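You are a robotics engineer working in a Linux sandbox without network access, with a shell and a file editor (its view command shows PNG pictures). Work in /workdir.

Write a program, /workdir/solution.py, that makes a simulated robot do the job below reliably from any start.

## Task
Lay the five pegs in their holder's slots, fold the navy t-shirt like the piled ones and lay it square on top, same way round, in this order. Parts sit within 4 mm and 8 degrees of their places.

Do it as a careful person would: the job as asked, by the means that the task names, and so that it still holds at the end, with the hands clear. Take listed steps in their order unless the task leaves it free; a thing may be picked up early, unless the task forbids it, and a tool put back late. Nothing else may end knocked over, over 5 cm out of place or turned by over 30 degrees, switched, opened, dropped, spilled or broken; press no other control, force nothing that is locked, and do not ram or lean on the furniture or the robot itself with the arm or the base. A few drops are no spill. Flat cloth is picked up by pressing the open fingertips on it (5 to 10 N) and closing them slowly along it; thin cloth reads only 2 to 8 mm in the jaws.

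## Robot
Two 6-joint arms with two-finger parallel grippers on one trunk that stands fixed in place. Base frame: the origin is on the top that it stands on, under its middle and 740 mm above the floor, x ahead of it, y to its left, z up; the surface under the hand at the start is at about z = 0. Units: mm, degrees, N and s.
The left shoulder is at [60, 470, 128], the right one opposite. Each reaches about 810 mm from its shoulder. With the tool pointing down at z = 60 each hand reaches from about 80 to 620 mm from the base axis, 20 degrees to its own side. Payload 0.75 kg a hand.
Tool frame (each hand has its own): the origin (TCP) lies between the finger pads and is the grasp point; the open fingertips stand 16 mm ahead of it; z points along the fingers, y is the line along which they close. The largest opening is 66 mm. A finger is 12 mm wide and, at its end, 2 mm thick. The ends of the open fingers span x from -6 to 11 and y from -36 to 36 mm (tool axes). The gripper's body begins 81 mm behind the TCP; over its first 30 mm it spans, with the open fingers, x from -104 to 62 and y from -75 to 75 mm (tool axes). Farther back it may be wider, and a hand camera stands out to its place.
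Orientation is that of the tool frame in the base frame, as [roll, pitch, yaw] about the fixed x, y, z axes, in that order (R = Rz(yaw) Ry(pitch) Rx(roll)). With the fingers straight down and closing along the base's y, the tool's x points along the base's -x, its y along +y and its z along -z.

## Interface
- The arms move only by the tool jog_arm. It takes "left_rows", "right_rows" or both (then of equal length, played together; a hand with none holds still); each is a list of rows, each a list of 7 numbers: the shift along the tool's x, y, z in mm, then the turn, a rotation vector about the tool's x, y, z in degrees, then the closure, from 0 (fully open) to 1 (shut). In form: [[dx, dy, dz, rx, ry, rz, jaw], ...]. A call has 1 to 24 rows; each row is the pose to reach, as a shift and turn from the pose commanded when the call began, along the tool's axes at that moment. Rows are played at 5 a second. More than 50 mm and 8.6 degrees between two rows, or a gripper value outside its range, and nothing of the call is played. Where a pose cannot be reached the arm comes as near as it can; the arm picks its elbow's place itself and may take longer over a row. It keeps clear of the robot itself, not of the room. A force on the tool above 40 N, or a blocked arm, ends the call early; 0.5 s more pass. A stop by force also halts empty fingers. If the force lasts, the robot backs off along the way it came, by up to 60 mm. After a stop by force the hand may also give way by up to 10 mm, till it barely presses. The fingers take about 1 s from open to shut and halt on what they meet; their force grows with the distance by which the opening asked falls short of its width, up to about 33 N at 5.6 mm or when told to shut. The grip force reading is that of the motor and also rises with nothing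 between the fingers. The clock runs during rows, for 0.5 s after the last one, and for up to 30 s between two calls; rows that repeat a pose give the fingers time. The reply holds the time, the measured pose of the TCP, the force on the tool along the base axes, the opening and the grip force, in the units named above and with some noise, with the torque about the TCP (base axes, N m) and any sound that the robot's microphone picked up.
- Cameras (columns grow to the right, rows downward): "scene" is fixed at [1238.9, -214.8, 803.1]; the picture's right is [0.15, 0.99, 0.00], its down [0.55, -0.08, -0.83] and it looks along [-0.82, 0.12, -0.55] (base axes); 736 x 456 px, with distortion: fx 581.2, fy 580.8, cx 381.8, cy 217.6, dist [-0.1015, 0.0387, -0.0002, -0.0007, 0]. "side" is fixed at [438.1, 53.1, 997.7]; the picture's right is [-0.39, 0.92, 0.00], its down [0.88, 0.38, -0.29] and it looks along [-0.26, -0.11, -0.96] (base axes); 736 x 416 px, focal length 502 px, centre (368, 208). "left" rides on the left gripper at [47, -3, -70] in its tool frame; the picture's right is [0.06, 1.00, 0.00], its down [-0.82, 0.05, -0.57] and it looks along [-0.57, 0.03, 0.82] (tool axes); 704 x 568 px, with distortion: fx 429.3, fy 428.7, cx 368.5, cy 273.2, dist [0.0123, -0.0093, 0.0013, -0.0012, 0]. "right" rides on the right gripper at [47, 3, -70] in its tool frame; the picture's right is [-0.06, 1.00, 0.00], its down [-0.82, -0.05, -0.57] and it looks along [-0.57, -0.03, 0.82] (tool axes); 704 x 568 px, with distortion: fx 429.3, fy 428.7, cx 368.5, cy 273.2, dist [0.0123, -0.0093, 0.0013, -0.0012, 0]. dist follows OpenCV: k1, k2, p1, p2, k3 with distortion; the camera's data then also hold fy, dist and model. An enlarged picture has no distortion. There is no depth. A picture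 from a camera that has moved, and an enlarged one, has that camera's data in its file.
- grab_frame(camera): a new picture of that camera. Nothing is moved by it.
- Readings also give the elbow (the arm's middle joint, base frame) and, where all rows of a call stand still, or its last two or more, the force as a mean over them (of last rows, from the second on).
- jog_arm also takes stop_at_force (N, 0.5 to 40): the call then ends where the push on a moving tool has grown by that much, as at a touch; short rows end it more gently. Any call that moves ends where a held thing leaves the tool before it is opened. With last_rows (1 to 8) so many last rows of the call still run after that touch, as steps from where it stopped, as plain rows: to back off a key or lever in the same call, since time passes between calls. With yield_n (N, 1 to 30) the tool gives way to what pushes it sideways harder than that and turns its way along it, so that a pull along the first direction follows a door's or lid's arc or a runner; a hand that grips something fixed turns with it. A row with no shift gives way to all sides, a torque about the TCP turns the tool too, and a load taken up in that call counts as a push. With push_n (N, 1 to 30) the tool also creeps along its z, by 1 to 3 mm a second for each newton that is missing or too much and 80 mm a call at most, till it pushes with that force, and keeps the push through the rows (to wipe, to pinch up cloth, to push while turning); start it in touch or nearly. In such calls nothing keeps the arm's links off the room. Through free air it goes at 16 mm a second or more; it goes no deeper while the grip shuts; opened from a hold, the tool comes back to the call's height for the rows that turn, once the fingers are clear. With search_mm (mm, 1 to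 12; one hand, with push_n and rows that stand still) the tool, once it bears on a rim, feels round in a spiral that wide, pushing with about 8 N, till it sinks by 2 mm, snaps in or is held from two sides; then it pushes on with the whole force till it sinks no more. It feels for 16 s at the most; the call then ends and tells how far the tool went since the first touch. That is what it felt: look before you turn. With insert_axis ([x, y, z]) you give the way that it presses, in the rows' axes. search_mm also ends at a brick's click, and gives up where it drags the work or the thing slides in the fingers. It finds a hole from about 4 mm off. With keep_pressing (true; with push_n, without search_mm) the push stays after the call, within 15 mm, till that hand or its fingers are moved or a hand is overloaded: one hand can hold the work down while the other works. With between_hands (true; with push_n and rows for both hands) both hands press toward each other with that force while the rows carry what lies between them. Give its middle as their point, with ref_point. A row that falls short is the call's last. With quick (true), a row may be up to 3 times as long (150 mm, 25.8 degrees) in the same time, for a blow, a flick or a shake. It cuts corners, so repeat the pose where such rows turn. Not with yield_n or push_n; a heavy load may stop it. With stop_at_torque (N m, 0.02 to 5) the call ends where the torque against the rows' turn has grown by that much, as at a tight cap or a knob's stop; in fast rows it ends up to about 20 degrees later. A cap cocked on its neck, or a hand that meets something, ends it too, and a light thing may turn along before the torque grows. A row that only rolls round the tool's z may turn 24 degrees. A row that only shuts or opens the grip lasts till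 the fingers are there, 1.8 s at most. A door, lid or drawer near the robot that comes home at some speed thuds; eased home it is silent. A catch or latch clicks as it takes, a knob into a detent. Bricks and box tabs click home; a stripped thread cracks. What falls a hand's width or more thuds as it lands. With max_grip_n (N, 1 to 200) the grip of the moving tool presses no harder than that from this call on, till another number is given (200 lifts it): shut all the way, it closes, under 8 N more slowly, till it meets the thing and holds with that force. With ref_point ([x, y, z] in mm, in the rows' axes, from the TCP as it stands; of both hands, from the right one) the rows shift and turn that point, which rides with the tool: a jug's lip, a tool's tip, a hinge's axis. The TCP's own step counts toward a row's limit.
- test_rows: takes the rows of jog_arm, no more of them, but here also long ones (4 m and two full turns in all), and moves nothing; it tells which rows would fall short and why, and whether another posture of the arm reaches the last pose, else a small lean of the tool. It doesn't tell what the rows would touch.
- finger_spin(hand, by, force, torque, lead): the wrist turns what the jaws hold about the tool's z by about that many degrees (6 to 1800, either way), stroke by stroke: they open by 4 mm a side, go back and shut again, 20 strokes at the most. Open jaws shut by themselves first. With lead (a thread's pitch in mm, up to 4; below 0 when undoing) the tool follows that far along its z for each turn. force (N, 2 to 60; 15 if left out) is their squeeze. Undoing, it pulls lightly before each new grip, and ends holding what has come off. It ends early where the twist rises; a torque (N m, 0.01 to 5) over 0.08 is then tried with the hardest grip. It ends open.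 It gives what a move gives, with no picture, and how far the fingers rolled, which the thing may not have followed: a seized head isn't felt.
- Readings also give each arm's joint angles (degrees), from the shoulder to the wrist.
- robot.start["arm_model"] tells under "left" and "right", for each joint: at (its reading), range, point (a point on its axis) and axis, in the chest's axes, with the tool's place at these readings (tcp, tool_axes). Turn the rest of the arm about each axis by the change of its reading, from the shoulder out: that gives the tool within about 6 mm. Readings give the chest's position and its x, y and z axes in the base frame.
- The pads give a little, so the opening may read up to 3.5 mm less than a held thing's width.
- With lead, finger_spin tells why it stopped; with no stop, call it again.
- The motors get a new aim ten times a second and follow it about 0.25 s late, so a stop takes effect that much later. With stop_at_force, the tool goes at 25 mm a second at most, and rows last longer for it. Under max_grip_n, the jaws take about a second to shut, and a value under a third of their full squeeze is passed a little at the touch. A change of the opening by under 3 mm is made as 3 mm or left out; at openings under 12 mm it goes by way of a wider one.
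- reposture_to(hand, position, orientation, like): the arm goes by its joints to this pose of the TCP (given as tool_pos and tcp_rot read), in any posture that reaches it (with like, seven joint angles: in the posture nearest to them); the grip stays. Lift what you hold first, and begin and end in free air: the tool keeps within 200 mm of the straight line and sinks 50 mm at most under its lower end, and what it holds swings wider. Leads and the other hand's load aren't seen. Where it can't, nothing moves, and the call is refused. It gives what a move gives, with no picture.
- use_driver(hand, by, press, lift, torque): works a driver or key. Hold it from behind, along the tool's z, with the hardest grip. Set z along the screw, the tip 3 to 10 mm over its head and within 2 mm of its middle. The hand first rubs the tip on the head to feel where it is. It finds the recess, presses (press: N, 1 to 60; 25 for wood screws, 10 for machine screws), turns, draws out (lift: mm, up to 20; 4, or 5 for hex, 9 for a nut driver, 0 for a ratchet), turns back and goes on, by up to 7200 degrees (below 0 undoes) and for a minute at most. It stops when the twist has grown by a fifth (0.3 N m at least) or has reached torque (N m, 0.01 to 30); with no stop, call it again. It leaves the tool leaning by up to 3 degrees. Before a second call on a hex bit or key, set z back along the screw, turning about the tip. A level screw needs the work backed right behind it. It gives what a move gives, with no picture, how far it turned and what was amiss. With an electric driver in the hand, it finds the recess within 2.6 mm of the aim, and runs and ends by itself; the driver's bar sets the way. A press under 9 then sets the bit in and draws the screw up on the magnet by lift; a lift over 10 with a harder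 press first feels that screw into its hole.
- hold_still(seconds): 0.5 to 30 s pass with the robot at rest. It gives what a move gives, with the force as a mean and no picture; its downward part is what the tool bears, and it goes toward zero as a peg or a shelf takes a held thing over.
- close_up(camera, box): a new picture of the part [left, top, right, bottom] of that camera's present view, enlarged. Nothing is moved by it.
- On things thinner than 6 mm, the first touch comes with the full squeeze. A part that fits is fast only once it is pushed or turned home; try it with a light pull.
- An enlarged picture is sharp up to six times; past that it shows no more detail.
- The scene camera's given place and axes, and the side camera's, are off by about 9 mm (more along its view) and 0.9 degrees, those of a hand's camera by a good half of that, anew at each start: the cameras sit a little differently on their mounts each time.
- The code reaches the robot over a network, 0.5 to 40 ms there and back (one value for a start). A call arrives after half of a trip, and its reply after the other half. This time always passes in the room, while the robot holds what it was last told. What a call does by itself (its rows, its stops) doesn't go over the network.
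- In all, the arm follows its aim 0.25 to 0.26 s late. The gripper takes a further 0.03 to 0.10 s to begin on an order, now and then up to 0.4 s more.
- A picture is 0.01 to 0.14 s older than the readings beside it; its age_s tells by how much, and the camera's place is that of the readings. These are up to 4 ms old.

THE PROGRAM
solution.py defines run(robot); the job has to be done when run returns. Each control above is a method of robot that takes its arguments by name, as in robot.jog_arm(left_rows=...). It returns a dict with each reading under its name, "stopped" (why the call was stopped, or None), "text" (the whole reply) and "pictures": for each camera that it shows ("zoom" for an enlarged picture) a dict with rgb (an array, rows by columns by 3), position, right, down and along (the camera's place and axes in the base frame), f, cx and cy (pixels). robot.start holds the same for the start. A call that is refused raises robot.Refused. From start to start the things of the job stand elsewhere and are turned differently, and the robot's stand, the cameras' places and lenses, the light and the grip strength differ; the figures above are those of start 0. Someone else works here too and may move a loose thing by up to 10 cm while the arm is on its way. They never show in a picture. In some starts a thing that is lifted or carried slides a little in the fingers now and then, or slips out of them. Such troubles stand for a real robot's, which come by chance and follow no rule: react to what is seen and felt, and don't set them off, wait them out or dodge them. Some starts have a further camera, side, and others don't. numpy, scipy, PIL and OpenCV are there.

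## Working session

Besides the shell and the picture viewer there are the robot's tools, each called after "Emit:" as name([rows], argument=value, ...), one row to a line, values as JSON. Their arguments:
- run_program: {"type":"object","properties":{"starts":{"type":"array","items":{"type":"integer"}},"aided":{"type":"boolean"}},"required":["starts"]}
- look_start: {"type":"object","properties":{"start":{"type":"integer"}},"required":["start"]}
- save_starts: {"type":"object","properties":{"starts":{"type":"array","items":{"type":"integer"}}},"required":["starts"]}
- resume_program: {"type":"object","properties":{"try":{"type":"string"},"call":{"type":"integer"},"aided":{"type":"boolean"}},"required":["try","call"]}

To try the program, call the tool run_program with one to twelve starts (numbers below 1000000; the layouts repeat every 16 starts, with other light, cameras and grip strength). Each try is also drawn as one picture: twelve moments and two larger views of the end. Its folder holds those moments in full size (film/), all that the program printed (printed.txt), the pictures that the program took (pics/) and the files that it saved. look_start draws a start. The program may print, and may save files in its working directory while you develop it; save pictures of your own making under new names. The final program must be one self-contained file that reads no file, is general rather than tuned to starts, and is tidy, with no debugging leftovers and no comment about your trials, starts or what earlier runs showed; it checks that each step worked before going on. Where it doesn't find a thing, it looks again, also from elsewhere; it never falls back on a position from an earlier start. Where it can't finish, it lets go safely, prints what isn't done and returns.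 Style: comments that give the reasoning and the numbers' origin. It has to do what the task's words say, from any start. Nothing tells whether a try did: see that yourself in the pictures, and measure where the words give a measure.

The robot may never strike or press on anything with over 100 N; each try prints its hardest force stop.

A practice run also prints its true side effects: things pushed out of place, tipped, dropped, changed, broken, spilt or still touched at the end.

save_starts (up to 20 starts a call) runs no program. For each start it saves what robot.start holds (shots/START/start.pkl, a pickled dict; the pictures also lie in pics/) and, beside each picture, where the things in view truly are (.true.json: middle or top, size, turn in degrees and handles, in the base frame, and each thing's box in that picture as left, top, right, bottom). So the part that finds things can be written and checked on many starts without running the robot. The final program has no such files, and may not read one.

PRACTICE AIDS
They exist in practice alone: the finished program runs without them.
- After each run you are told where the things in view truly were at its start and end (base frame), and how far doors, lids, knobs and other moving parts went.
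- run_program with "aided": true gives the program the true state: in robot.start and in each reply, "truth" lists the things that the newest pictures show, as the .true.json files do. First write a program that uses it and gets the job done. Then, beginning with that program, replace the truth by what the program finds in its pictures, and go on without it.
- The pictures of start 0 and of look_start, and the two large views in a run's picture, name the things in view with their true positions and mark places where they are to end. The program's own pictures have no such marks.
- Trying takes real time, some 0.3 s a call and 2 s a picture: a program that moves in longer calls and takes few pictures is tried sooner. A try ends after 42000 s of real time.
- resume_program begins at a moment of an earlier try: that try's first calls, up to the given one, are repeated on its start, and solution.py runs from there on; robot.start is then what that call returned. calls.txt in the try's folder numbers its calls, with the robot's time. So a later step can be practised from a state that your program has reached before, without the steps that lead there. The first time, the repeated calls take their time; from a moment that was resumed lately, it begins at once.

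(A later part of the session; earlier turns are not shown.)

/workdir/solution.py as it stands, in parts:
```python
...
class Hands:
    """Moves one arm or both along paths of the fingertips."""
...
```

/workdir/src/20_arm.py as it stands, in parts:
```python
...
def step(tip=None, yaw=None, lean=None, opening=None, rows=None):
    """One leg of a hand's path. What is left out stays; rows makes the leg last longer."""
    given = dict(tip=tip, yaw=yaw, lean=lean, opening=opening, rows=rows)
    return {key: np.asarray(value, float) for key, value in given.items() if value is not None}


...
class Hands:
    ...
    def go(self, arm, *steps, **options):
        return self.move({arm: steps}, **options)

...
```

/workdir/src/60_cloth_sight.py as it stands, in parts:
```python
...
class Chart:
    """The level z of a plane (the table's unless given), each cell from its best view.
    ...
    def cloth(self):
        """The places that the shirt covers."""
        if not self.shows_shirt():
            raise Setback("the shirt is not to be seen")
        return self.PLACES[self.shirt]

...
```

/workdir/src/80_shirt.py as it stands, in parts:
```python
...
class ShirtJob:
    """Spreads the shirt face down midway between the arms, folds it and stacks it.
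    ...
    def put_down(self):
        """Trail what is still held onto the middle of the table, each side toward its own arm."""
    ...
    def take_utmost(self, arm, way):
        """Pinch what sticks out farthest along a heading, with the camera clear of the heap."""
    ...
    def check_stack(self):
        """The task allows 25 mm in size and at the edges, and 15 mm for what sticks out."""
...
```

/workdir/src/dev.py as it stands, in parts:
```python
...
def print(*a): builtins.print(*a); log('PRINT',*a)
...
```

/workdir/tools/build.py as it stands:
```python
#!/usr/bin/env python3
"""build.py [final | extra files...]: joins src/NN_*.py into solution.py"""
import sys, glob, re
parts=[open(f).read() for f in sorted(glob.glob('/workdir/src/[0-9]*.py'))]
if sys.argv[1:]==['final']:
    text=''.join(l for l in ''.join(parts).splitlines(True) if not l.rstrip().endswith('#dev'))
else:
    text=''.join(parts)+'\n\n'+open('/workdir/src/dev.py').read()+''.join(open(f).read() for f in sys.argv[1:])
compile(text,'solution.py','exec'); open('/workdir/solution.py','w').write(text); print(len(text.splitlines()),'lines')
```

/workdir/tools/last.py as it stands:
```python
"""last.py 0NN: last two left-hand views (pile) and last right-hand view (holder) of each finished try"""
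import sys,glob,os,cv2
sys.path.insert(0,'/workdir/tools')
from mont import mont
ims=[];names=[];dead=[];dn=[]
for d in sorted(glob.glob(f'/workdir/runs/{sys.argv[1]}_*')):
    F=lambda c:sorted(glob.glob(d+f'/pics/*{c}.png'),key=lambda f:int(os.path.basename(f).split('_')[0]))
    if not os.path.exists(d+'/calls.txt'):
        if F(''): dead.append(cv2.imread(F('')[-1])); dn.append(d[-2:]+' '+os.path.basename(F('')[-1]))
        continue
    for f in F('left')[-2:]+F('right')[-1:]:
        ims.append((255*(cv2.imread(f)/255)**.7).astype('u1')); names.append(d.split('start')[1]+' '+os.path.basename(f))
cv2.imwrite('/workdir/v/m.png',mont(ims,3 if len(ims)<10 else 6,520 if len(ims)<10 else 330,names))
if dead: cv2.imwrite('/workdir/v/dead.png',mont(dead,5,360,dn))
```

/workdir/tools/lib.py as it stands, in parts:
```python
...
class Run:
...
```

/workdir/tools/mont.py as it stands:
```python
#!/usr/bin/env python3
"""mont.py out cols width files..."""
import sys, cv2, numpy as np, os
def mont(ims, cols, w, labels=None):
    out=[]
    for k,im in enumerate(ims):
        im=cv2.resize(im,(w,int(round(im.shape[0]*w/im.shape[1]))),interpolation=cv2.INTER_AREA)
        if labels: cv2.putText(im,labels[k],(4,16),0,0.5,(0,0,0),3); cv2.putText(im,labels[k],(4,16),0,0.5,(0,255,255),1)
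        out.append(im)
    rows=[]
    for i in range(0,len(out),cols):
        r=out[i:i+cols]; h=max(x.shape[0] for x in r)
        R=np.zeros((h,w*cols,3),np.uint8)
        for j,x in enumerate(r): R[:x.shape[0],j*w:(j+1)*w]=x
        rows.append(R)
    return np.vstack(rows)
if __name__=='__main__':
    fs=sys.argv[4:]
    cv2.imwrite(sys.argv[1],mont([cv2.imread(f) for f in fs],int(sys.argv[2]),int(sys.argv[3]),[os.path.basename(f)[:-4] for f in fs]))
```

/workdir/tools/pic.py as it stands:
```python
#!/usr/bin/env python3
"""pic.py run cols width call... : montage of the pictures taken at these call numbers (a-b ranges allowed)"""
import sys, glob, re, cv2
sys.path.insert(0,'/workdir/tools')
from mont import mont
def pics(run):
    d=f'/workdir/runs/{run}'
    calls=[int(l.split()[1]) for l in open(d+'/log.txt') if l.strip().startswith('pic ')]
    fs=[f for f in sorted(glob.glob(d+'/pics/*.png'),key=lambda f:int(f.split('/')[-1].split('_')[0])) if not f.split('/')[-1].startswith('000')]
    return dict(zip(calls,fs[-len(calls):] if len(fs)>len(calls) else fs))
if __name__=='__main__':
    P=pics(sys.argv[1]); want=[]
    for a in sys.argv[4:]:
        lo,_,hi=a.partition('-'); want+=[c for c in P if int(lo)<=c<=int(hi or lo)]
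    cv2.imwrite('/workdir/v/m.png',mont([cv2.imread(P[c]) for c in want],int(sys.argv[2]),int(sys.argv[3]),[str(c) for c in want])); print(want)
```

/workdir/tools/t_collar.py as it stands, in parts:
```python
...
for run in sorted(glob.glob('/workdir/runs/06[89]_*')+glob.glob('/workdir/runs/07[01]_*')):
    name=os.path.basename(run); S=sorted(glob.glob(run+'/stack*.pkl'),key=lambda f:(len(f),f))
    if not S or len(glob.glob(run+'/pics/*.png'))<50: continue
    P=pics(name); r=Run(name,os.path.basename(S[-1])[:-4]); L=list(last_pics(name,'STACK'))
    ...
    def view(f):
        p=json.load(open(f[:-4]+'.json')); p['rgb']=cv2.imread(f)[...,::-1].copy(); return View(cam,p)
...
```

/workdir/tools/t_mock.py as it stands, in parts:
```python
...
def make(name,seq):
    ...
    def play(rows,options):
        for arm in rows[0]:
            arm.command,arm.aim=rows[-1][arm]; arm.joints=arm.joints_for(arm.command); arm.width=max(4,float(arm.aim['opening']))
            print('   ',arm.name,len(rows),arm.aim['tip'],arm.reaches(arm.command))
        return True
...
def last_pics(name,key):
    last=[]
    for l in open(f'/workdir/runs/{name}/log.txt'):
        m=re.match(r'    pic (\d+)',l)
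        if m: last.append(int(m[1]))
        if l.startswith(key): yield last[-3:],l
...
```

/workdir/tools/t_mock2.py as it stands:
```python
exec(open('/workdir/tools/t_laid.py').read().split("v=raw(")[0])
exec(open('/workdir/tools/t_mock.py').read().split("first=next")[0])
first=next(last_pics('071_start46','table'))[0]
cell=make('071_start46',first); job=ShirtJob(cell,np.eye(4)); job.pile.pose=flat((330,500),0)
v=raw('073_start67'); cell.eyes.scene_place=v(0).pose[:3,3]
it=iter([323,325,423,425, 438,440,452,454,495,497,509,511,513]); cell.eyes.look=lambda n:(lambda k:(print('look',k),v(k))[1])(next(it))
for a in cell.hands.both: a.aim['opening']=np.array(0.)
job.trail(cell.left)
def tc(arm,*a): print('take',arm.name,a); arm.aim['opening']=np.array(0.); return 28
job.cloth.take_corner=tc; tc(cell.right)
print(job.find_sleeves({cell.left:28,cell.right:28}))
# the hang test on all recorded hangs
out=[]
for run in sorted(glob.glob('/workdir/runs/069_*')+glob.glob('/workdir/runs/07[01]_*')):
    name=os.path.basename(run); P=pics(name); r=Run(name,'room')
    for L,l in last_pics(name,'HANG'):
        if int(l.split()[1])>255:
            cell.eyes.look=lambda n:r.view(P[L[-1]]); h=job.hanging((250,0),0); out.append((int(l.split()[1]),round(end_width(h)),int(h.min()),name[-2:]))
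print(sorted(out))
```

```bash
cd /workdir; cat > tools/t_mock3.py <<'EOF'
exec(open('/workdir/tools/t_mock.py').read().split("first=next")[0].replace("print('   ',arm.name","VERB and print('   ',arm.name"))
VERB=False
for run in sorted(glob.glob('/workdir/runs/069_*')+glob.glob('/workdir/runs/07[01]_*')):
    name=os.path.basename(run); S=sorted(glob.glob(run+'/stack*.pkl'),key=lambda f:(len(f),f))
    if not S or len(glob.glob(run+'/pics/*.png'))<50: continue
    P=pics(name); L=list(last_pics(name,'STACK'))
    if not L or L[-1][0][-2] not in P: continue
    r=Run(name,os.path.basename(S[-1])[:-4]); first=next(last_pics(name,'table'))[0]; a,b=L[-1][0][:2]
    cell=make(name,first+[a,b,b]); job=ShirtJob(cell,np.eye(4))
    zs=[]; job.cloth.take_corner=lambda arm,c,w,y,z: zs.append(z)
    job.pile.pose=Run(name,'room').st['more']['pile']['pose']; job.take_utmost(cell.right,-90); job.take_utmost(cell.left,90)
    job.pile.pose=r.st['more']['pile']['pose']
    try: job.check_stack(); res='accepted'
    except Setback as e: res=str(e)
    job.chart=Chart([r.view(P[a]),r.view(P[b])]); job.take_utmost(cell.right,-90); job.take_utmost(cell.left,90)
    print(name,res,zs)
VERB=True
for z in (558,604):
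    for arm in cell.hands.both:
        cell.hands.go(arm,step((333,-120*arm.side,z),-60*arm.side,(0,0),0)); arm.width=0.1; print('slip',arm.name,z); job.put_down()
EOF
time python3 tools/t_mock3.py 2>&1 | tail -60; python3 tools/t_mock2.py 2>&1 | tail -8 | cut -c1-300; df -h /workdir | tail -1
```

```text
Traceback (most recent call last):
  File "/workdir/tools/t_mock3.py", line 13, in <module>
    try: job.check_stack(); res='accepted'
         ~~~~~~~~~~~~~~~^^
  File "<string>", line 2341, in check_stack
  File "<string>", line 1785, in learn_cover
  File "<string>", line 1751, in look
  File "<string>", line 965, in view_from
  File "<string>", line 8, in <lambda>
  File "<string>", line 19, in view
KeyError: 'zoom'
    right 21 [ 170.  -248.5   50. ] True
look 513
    left 2 [169.3 247.4  89.8] True
    right 2 [ 169.3 -247.4   89.8] True
    left 12 [250. 236. 420.] True
    right 12 [ 250. -236.  420.] True
472
[(258, 258, 30, '41'), (258, 258, 100, '42'), (265, 265, 82, '55'), (268, 268, 108, '48'), (269, 269, 96, '48'), (270, 270, 98, '55'), (272, 272, 168, '49'), (272, 272, 186, '35'), (276, 276, 62, '45'), (276, 276, 94, '32'), (279, 279, 174, '41'), (305, 305, 58, '51'), (305, 305, 180, '35'), (311, 3
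/dev/vda        252G  8.3G   73G  11% /
real	0m0.645s
user	0m0.733s
sys	0m0.111s
```

```bash
cd /workdir; sed -i 's/a,b=L\[-1\]\[0\]\[:2\]/a,b=L[-1][0][1:]; print([os.path.basename(P[k]) for k in L[-1][0]],end=" ")/' tools/t_mock3.py
sed -i 's/^VERB=False/VERB=False; _n=neckline\ndef neckline(*a,**k):\n    o=_n(*a,**k); print("dark %.2f off %d"%o,end=" "); return o/' tools/t_mock3.py
sed -i "s#glob.glob('/workdir/runs/069_\*')#glob.glob('/workdir/runs/06[89]_*')#" tools/t_mock3.py
time python3 tools/t_mock3.py 2>&1 | tail -60
```

```text
['658_zoom.png', '662_left.png', '664_left.png'] dark 0.61 off 2 069_start28 accepted [np.float64(0.0), np.float64(0.0), np.float64(41.0), np.float64(41.0)]
['449_zoom.png', '453_left.png', '455_left.png'] dark 0.39 off 8 069_start31 accepted [np.float64(0.0), np.float64(0.0), np.float64(41.0), np.float64(41.0)]
['592_zoom.png', '596_left.png', '598_left.png'] dark 0.61 off 2 069_start33 accepted [np.float64(0.0), np.float64(0.0), np.float64(41.0), np.float64(41.0)]
['650_zoom.png', '654_left.png', '656_left.png'] dark 0.34 off 4 069_start35 accepted [np.float64(0.0), np.float64(0.0), np.float64(41.0), np.float64(41.0)]
['624_zoom.png', '628_left.png', '630_left.png'] dark 0.43 off -10 069_start38 accepted [np.float64(0.0), np.float64(0.0), np.float64(41.0), np.float64(41.0)]
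['408_zoom.png', '412_left.png', '414_left.png'] dark 0.46 off 10 070_start42 accepted [np.float64(0.0), np.float64(0.0), np.float64(41.0), np.float64(41.0)]
['528_zoom.png', '532_left.png', '534_left.png'] dark 0.52 off 6 070_start45 accepted [np.float64(0.0), np.float64(0.0), np.float64(41.0), np.float64(41.0)]
['426_zoom.png', '430_left.png', '432_left.png'] dark 0.64 off 2 070_start48 accepted [np.float64(0.0), np.float64(0.0), np.float64(41.0), np.float64(41.0)]
['748_zoom.png', '752_left.png', '754_left.png'] dark 0.40 off -16 070_start50 accepted [np.float64(0.0), np.float64(0.0), np.float64(41.0), np.float64(41.0)]
['434_zoom.png', '438_left.png', '440_left.png'] dark 0.45 off 4 070_start55 accepted [np.float64(0.0), np.float64(0.0), np.float64(41.0), np.float64(41.0)]
['408_zoom.png', '412_left.png', '414_left.png'] dark 0.42 off 4 071_start43 accepted [np.float64(0.0), np.float64(0.0), np.float64(41.0), np.float64(41.0)]
['492_zoom.png', '496_left.png', '498_left.png'] dark 0.39 off 10 071_start44 accepted [np.float64(0.0), np.float64(0.0), np.float64(41.0), np.float64(41.0)]
['1167_zoom.png', '1171_left.png', '1173_left.png'] dark 0.50 off -8 071_start46 accepted [np.float64(0.0), np.float64(0.0), np.float64(41.0), np.float64(41.0)]
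['510_zoom.png', '514_left.png', '516_left.png'] dark 0.43 off -12 071_start49 accepted [np.float64(0.0), np.float64(0.0), np.float64(41.0), np.float64(41.0)]
['536_zoom.png', '540_left.png', '542_left.png'] dark 0.27 off -8 071_start51 accepted [np.float64(0.0), np.float64(0.0), np.float64(41.0), np.float64(41.0)]
    left 24 [ 333. -120.  558.] True
    left 1 [ 333. -120.  558.] False
slip left 558
    left 5 [ 333. -120.  558.] False
    left 24 [270. 500. 300.] True
    right 6 [ 270. -500.  370.] True
    right 3 [ 270. -500.  300.] True
    right 24 [333. 120. 558.] True
    right 1 [333. 120. 558.] False
slip right 558
    left 6 [270. 500. 370.] True
    left 3 [270. 500. 300.] True
    right 5 [333. 120. 558.] False
    right 24 [ 270. -500.  300.] True
    left 24 [329.5 -85.6 587.1] True
    left 4 [ 333. -120.  604.] False
slip left 604
    left 5 [ 333. -120.  604.] True
    left 24 [277.9 422.5 338. ] True
    left 2 [270. 500. 300.] True
    right 6 [ 270. -500.  370.] True
    right 3 [ 270. -500.  300.] True
    right 24 [329.5  85.6 587.1] True
    right 4 [333. 120. 604.] False
slip right 604
    left 6 [270. 500. 370.] True
    left 3 [270. 500. 300.] True
    right 5 [333. 120. 604.] True
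    right 24 [ 277.9 -422.5  338. ] True
    right 2 [ 270. -500.  300.] True
real	0m8.323s
user	0m7.759s
sys	0m0.977s
```

```bash
cd /workdir; for r in 076_start126 076_start134 071_start46; do echo == $r; grep -v "^ " runs/$r/printed.txt | grep -E "Shirt|Stopped|done|Peg" | uniq -c | head -40; done; grep -n "time" src/dev.py | head; ls runs/076_start126 | head; tail -3 runs/076_start126/calls.txt | cut -c1-200
```

```text
== 076_start126
      1 Pegs: a peg is no longer where it was
      3 Shirt: the shirt hangs rolled up
      1 Shirt: the shirt does not lie square on the pile
      1 Shirt: the shirt slipped out of the fingers
      2 Shirt: the shirt hangs rolled up
      4 Shirt: a corner of the shirt cannot be picked up
      1 Shirt: the shirt hangs rolled up
      1 Shirt: a corner of the shirt cannot be picked up
      3 Shirt: the shirt hangs rolled up
      1 Shirt: a corner of the shirt cannot be picked up
      1 Shirt: the shirt hangs rolled up
      2 Shirt: a corner of the shirt cannot be picked up
      1 Shirt: the shirt hangs rolled up
      1 Shirt: the shirt slipped out of the fingers
      1 Stopped: the right hand cannot reach [333. 120. 628.]
      1 Not done: folding and stacking the shirt
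== 076_start134
      1 Shirt: the shirt's edge cannot be picked up
      1 Shirt: the shirt does not lie flat
      1 Shirt: the shirt's edge cannot be picked up
      2 Shirt: the shirt hangs rolled up
      1 Shirt: the left hand cannot reach the shirt
      1 Shirt: the shirt lies face up
      2 Shirt: the shirt does not lie flat
      1 Shirt: the shirt hangs rolled up
      1 All done.
== 071_start46
      1 Pegs: a peg is no longer where it was
      2 Shirt: the shirt hangs rolled up
      1 Shirt: the shirt slipped out of the fingers
      5 Shirt: the shirt hangs rolled up
      2 Shirt: the left hand cannot reach the shirt
      2 Shirt: the shirt hangs rolled up
      1 Shirt: the shirt slipped out of the fingers
      2 Shirt: the left hand cannot reach the shirt
      1 Shirt: the shirt lies face up
      1 All done.
2:import time, pickle, builtins
4:LOG=open('log.txt','w',buffering=1); T0=time.time(); DEV={}
9:    log(f"    t={reply['clock']} w={time.time()-T0:.0f} #{DEV.get('calls')} n={n} {arm.name[0]} tip={arm.tip} miss={arm.miss()} F={arm.force} w={arm.width}",*(['!!',reply['stopped'],extra] if reply['stopped'] or extra else []))
98:    DEV['bad']=DEV.get('bad',0)+(name=='bad'); log('==== DONE',name,'t',job.hands.clock,'w',round(time.time()-T0))
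calls.txt
film
film.png
pics
printed.txt
solution.py
2831 4375.2 s jog_arm
2832 4380.6 s jog_arm
2833 4381.4 s jog_arm
```

```bash
cd /workdir; cat > tools/t_roll.py <<'EOF'
import sys,glob,os,cv2
sys.path.insert(0,'/workdir/tools')
from mont import mont
F=sorted(glob.glob('/workdir/runs/076_start126/pics/*.png'),key=lambda f:int(os.path.basename(f).split('_')[0]))
K=[os.path.basename(f)[:-4].split('_')[1][:2] for f in F]
ims=[];names=[]
for i in range(2,len(F)-3):
    if K[i-1:i+4]==['sc','sc','le','ri','sc']:
        for f in F[i-1:i+1]: ims.append(cv2.imread(f)); names.append(os.path.basename(f))
print(len(ims),names, ims[0].shape)
cv2.imwrite('/workdir/v/m.png',mont(ims[:30],6,330,names[:30]))
EOF
python3 tools/t_roll.py
```

```text
40 ['249_scene.png', '251_scene.png', '306_scene.png', '308_scene.png', '361_scene.png', '363_scene.png', '431_scene.png', '439_scene.png', '696_scene.png', '698_scene.png', '735_scene.png', '737_scene.png', '807_scene.png', '815_scene.png', '1035_scene.png', '1043_scene.png', '1261_scene.png', '1269_scene.png', '1492_scene.png', '1500_scene.png', '1674_scene.png', '1676_scene.png', '1760_scene.png', '1768_scene.png', '1938_scene.png', '1940_scene.png', '2021_scene.png', '2023_scene.png', '2059_scene.png', '2061_scene.png', '2130_scene.png', '2138_scene.png', '2310_scene.png', '2312_scene.png', '2412_scene.png', '2420_scene.png', '2640_scene.png', '2648_scene.png', '2818_scene.png', '2820_scene.png'] (456, 736, 3)
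```

View /workdir/v/m.png

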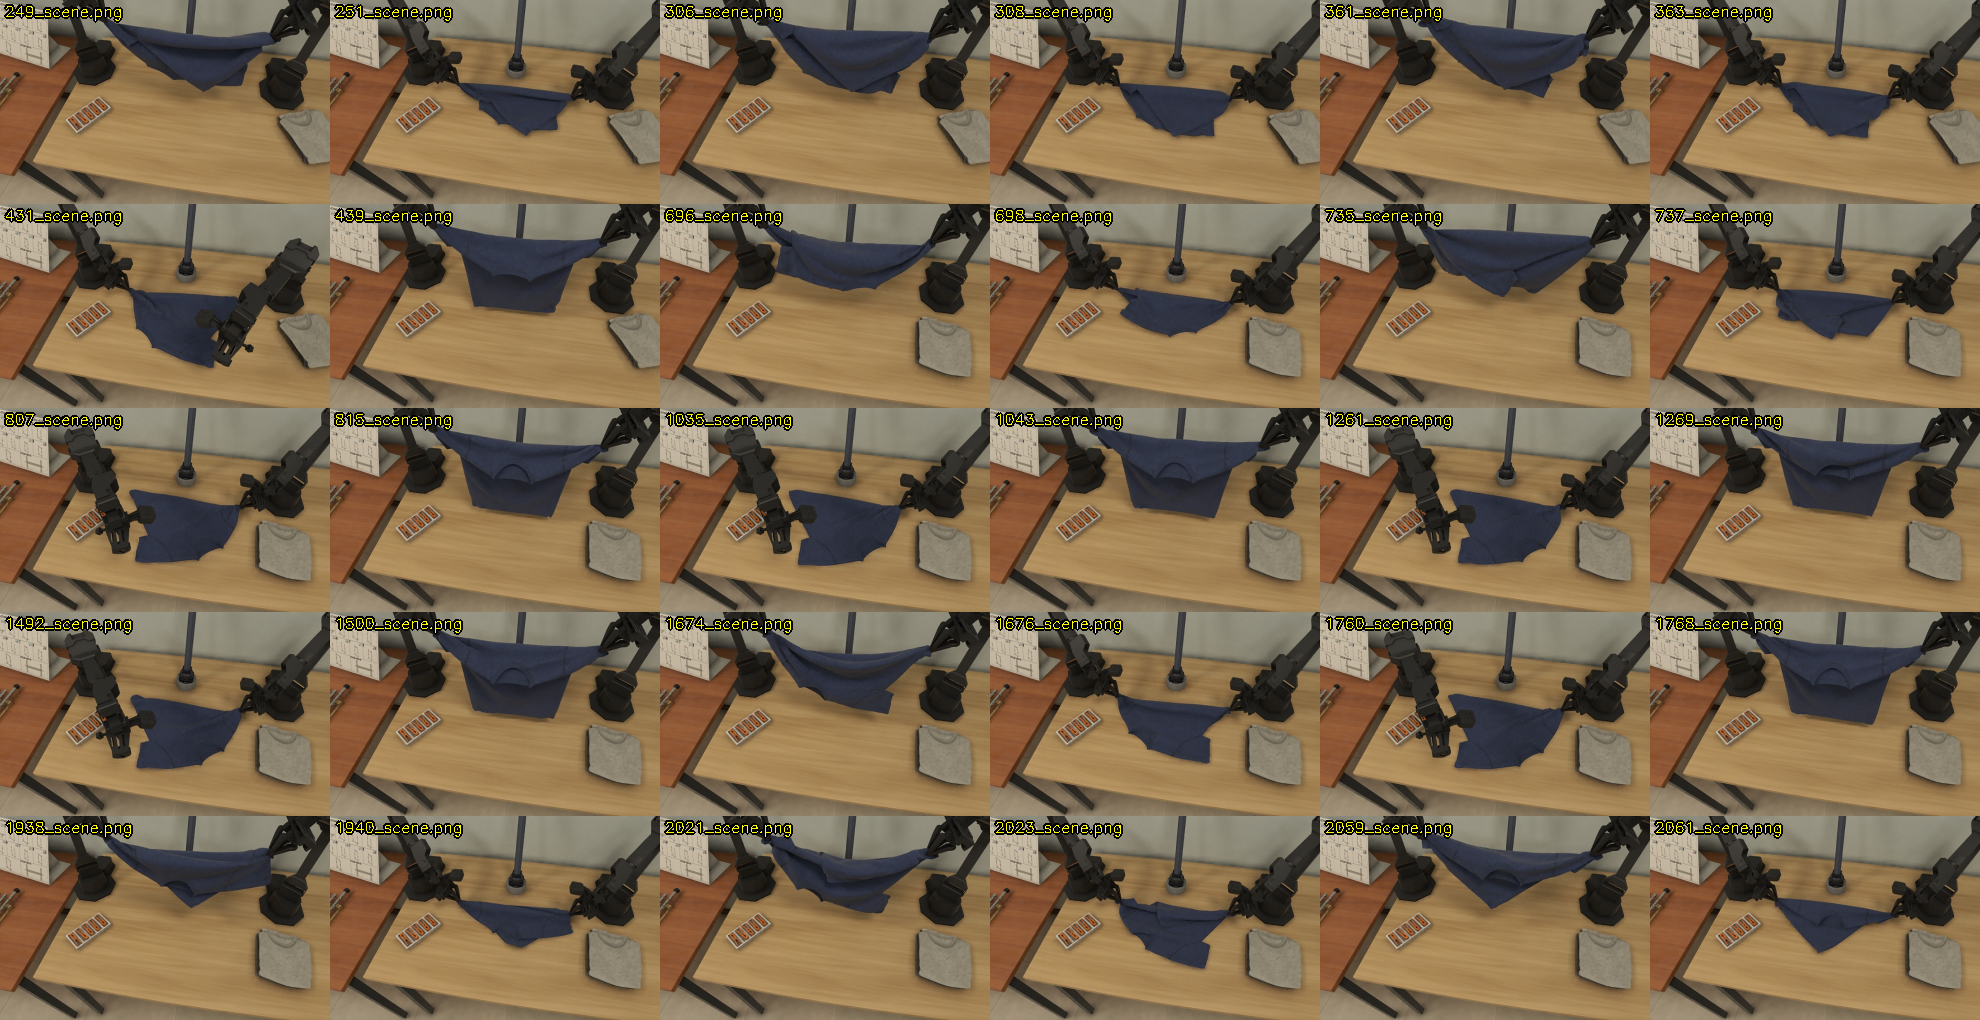

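```bash
cd /workdir; python3 tools/build.py final && python3 tools/lint.py all; cp solution.py exp/final_077.py; cp -r src src_bak_077
python3 - <<'EOF'
import time
end=int(time.time())+112*60
open('/workdir/solution.py','a').write(f'''

import time
_began, _job, _play = time.time(), run, Hands._play


def _timed(*arguments):
    if _began < {end} < time.time():
        raise TimeoutError
    return _play(*arguments)


def run(robot):
    Hands._play = _timed
    try:
        _job(robot)
    except TimeoutError:
        print("Not done: ended by the practice cut-off.")
''')
EOF
python3 -c "import solution" && diff exp/final_077.py solution.py | wc -l; diff exp/final_074.py exp/final_077.py | grep -c '^[<>]'
```

```text
2386 lines
19
52
```

Emit:
run_program(starts=[140], aided=false)

```text
start 140: the program ran to its end; ended at 1223 s after 701 calls; force stops 0; side effects: none; picture: runs/077_start140/film.png
truly, at the start (base frame, mm): peg holder middle [286.0, -221.0, 8.0], turned 95.0 degrees; line peg middle [286.0, -103.0, 8.0], turned 159.0 degrees; line peg middle [514.0, 51.0, 8.0], turned 88.0 degrees; line peg middle [387.0, -89.0, 8.0], turned 150.0 degrees; line peg middle [495.0, -49.0, 8.0], turned -74.0 degrees; line peg middle [403.0, 5.0, 8.0], turned 151.0 degrees; navy t-shirt middle [341.0, 284.0, 26.0], its own corners (two of the hem, then the upper outer ends) [[398.0, 302.0, 6.0], [368.0, 258.0, 2.0], [334.0, 318.0, 1.0], [330.0, 139.0, 7.0]], the middle of its top edge [298.0, 250.0, 2.0], 20% lying open
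truly, at the end (base frame, mm): peg holder middle [288.0, -217.0, 8.0], turned 97.0 degrees; line peg middle [224.0, -227.0, 14.0], turned -80.0 degrees; line peg middle [256.0, -223.0, 14.0], turned 97.0 degrees; line peg middle [354.0, -210.0, 14.0], turned -85.0 degrees; line peg middle [288.0, -219.0, 14.0], turned 97.0 degrees; line peg middle [319.0, -214.0, 14.0], turned 100.0 degrees; navy t-shirt middle [347.0, 590.0, 55.0], its own corners (two of the hem, then the upper outer ends) [[203.0, 541.0, 47.0], [284.0, 715.0, 44.0], [302.0, 586.0, 47.0], [308.0, 622.0, 64.0]], the middle of its top edge [229.0, 627.0, 36.0], 30% lying open; piled t-shirt middle [349.0, 591.0, 31.0], turned 68.0 degrees
Shirt: the shirt hangs rolled up
Shirt: the shirt lies face up
All done.
```

```bash
cd /workdir; python3 tools/build.py final && python3 tools/lint.py all; cmp solution.py exp/final_077.py && echo clean; diff solution.py runs/077_start140/solution.py | grep -c '^<'; python3 tools/last.py 077; cat runs/077_start140/printed.txt; python3 - <<'EOF'
import numpy as np
h=np.array([288,-217.]); a=np.radians(97); u=np.array([np.cos(a),np.sin(a)]); v=np.array([u[1],-u[0]])
for p in [(224,-227),(256,-223),(288,-219),(319,-214),(354,-210)]: d=p-h; print(round(d@v,1),round(d@u,1))
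EOF
grep -n "SLOT" solution.py | head -5
```

```text
2386 lines
clean
0
Shirt: the shirt hangs rolled up
Shirt: the shirt lies face up
All done.
-64.7 -2.1
-32.5 -2.1
-0.2 -2.0
31.1 -0.8
66.4 -1.1
560:SLOT_SIZE = np.array([80.0, 26.0])
561:SLOT_OFFSETS = 34.0 * np.arange(-2, 3)
562:SLOT_FLOOR = 6.0
680:    outlines = [(0, HOLDER_SIZE, 1)] + [(offset, SLOT_SIZE, -1) for offset in SLOT_OFFSETS]
746:        slot = (x < SLOT_SIZE[0] / 2) & (np.abs(wrap(y, 34)) < SLOT_SIZE[1] / 2)
```

View /workdir/runs/077_start140/film.png

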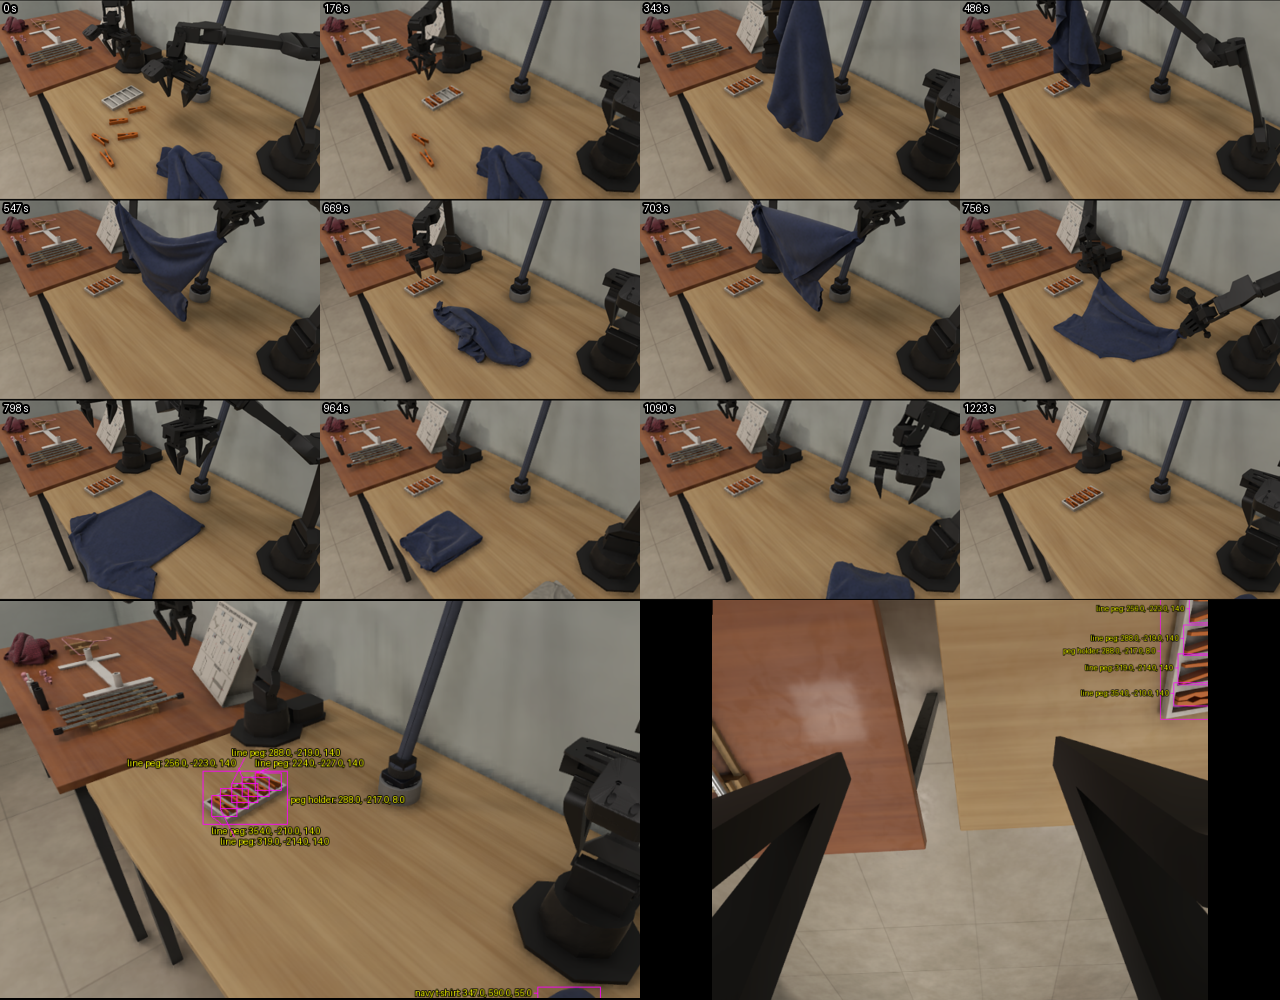

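View /workdir/v/m.png

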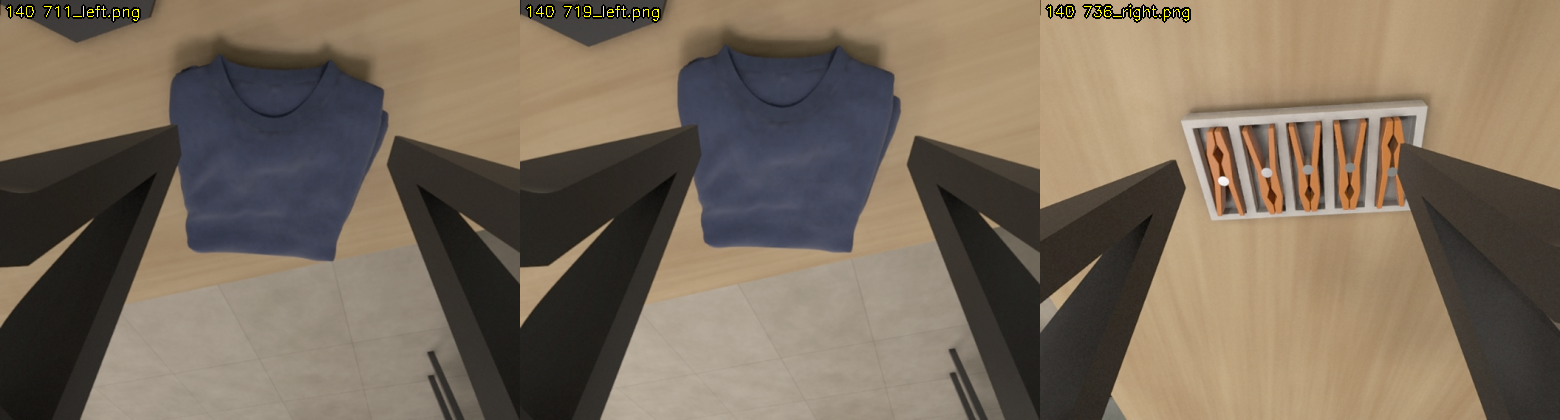

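```bash
cd /workdir; for r in 073_start66 073_start67 073_start70 076_start133 076_start134 076_start106 076_start137 076_start128 076_start126 077_start140; do echo "== $r: $(sort runs/$r/printed.txt | uniq -c | sed 's/^ *//' | tr '\n' ';')"; done; grep -nE "open\(|truth|#dev|dev_|import time|cut-off|pickle|imwrite" solution.py; python3 -c "import solution; print('imports ok')"; tail -5 solution.py; md5sum solution.py exp/final_077.py
```

```text
== 073_start66: 1 All done.;1 Pegs: the fingers hold no peg;1 Shirt: the shirt hangs rolled up;
== 073_start67: 1 All done.;4 Shirt: the shirt hangs rolled up;1 Shirt: the shirt's sleeves are not to be found;
== 073_start70: 1 All done.;1 Shirt: the shirt does not lie flat;1 Shirt: the shirt does not lie square on the pile;
== 076_start133: 1 All done.;1 Shirt: the shirt hangs rolled up;
== 076_start134: 1 All done.;1 Shirt: the left hand cannot reach the shirt;3 Shirt: the shirt does not lie flat;3 Shirt: the shirt hangs rolled up;1 Shirt: the shirt lies face up;2 Shirt: the shirt's edge cannot be picked up;
== 076_start106: 1 All done.;1 Shirt: the shirt hangs rolled up;
== 076_start137: 1 All done.;
== 076_start128: 1 All done.;
== 076_start126: 1 Not done: folding and stacking the shirt;1 Pegs: a peg is no longer where it was;8 Shirt: a corner of the shirt cannot be picked up;1 Shirt: the shirt does not lie square on the pile;11 Shirt: the shirt hangs rolled up;2 Shirt: the shirt slipped out of the fingers;1 Stopped: the right hand cannot reach [333. 120. 628.];
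== 077_start140: 1 All done.;1 Shirt: the shirt hangs rolled up;1 Shirt: the shirt lies face up;
imports ok
    except (Setback, robot.Refused) as trouble:
        print("Stopped:", trouble)
        cell.let_go()
    cell.rest(*cell.hands.both)
    print("Not done: " + "; ".join(undone) if undone else "All done.")
c3aa4a518044382b87419f60f11f656e  solution.py
c3aa4a518044382b87419f60f11f656e  exp/final_077.py
```

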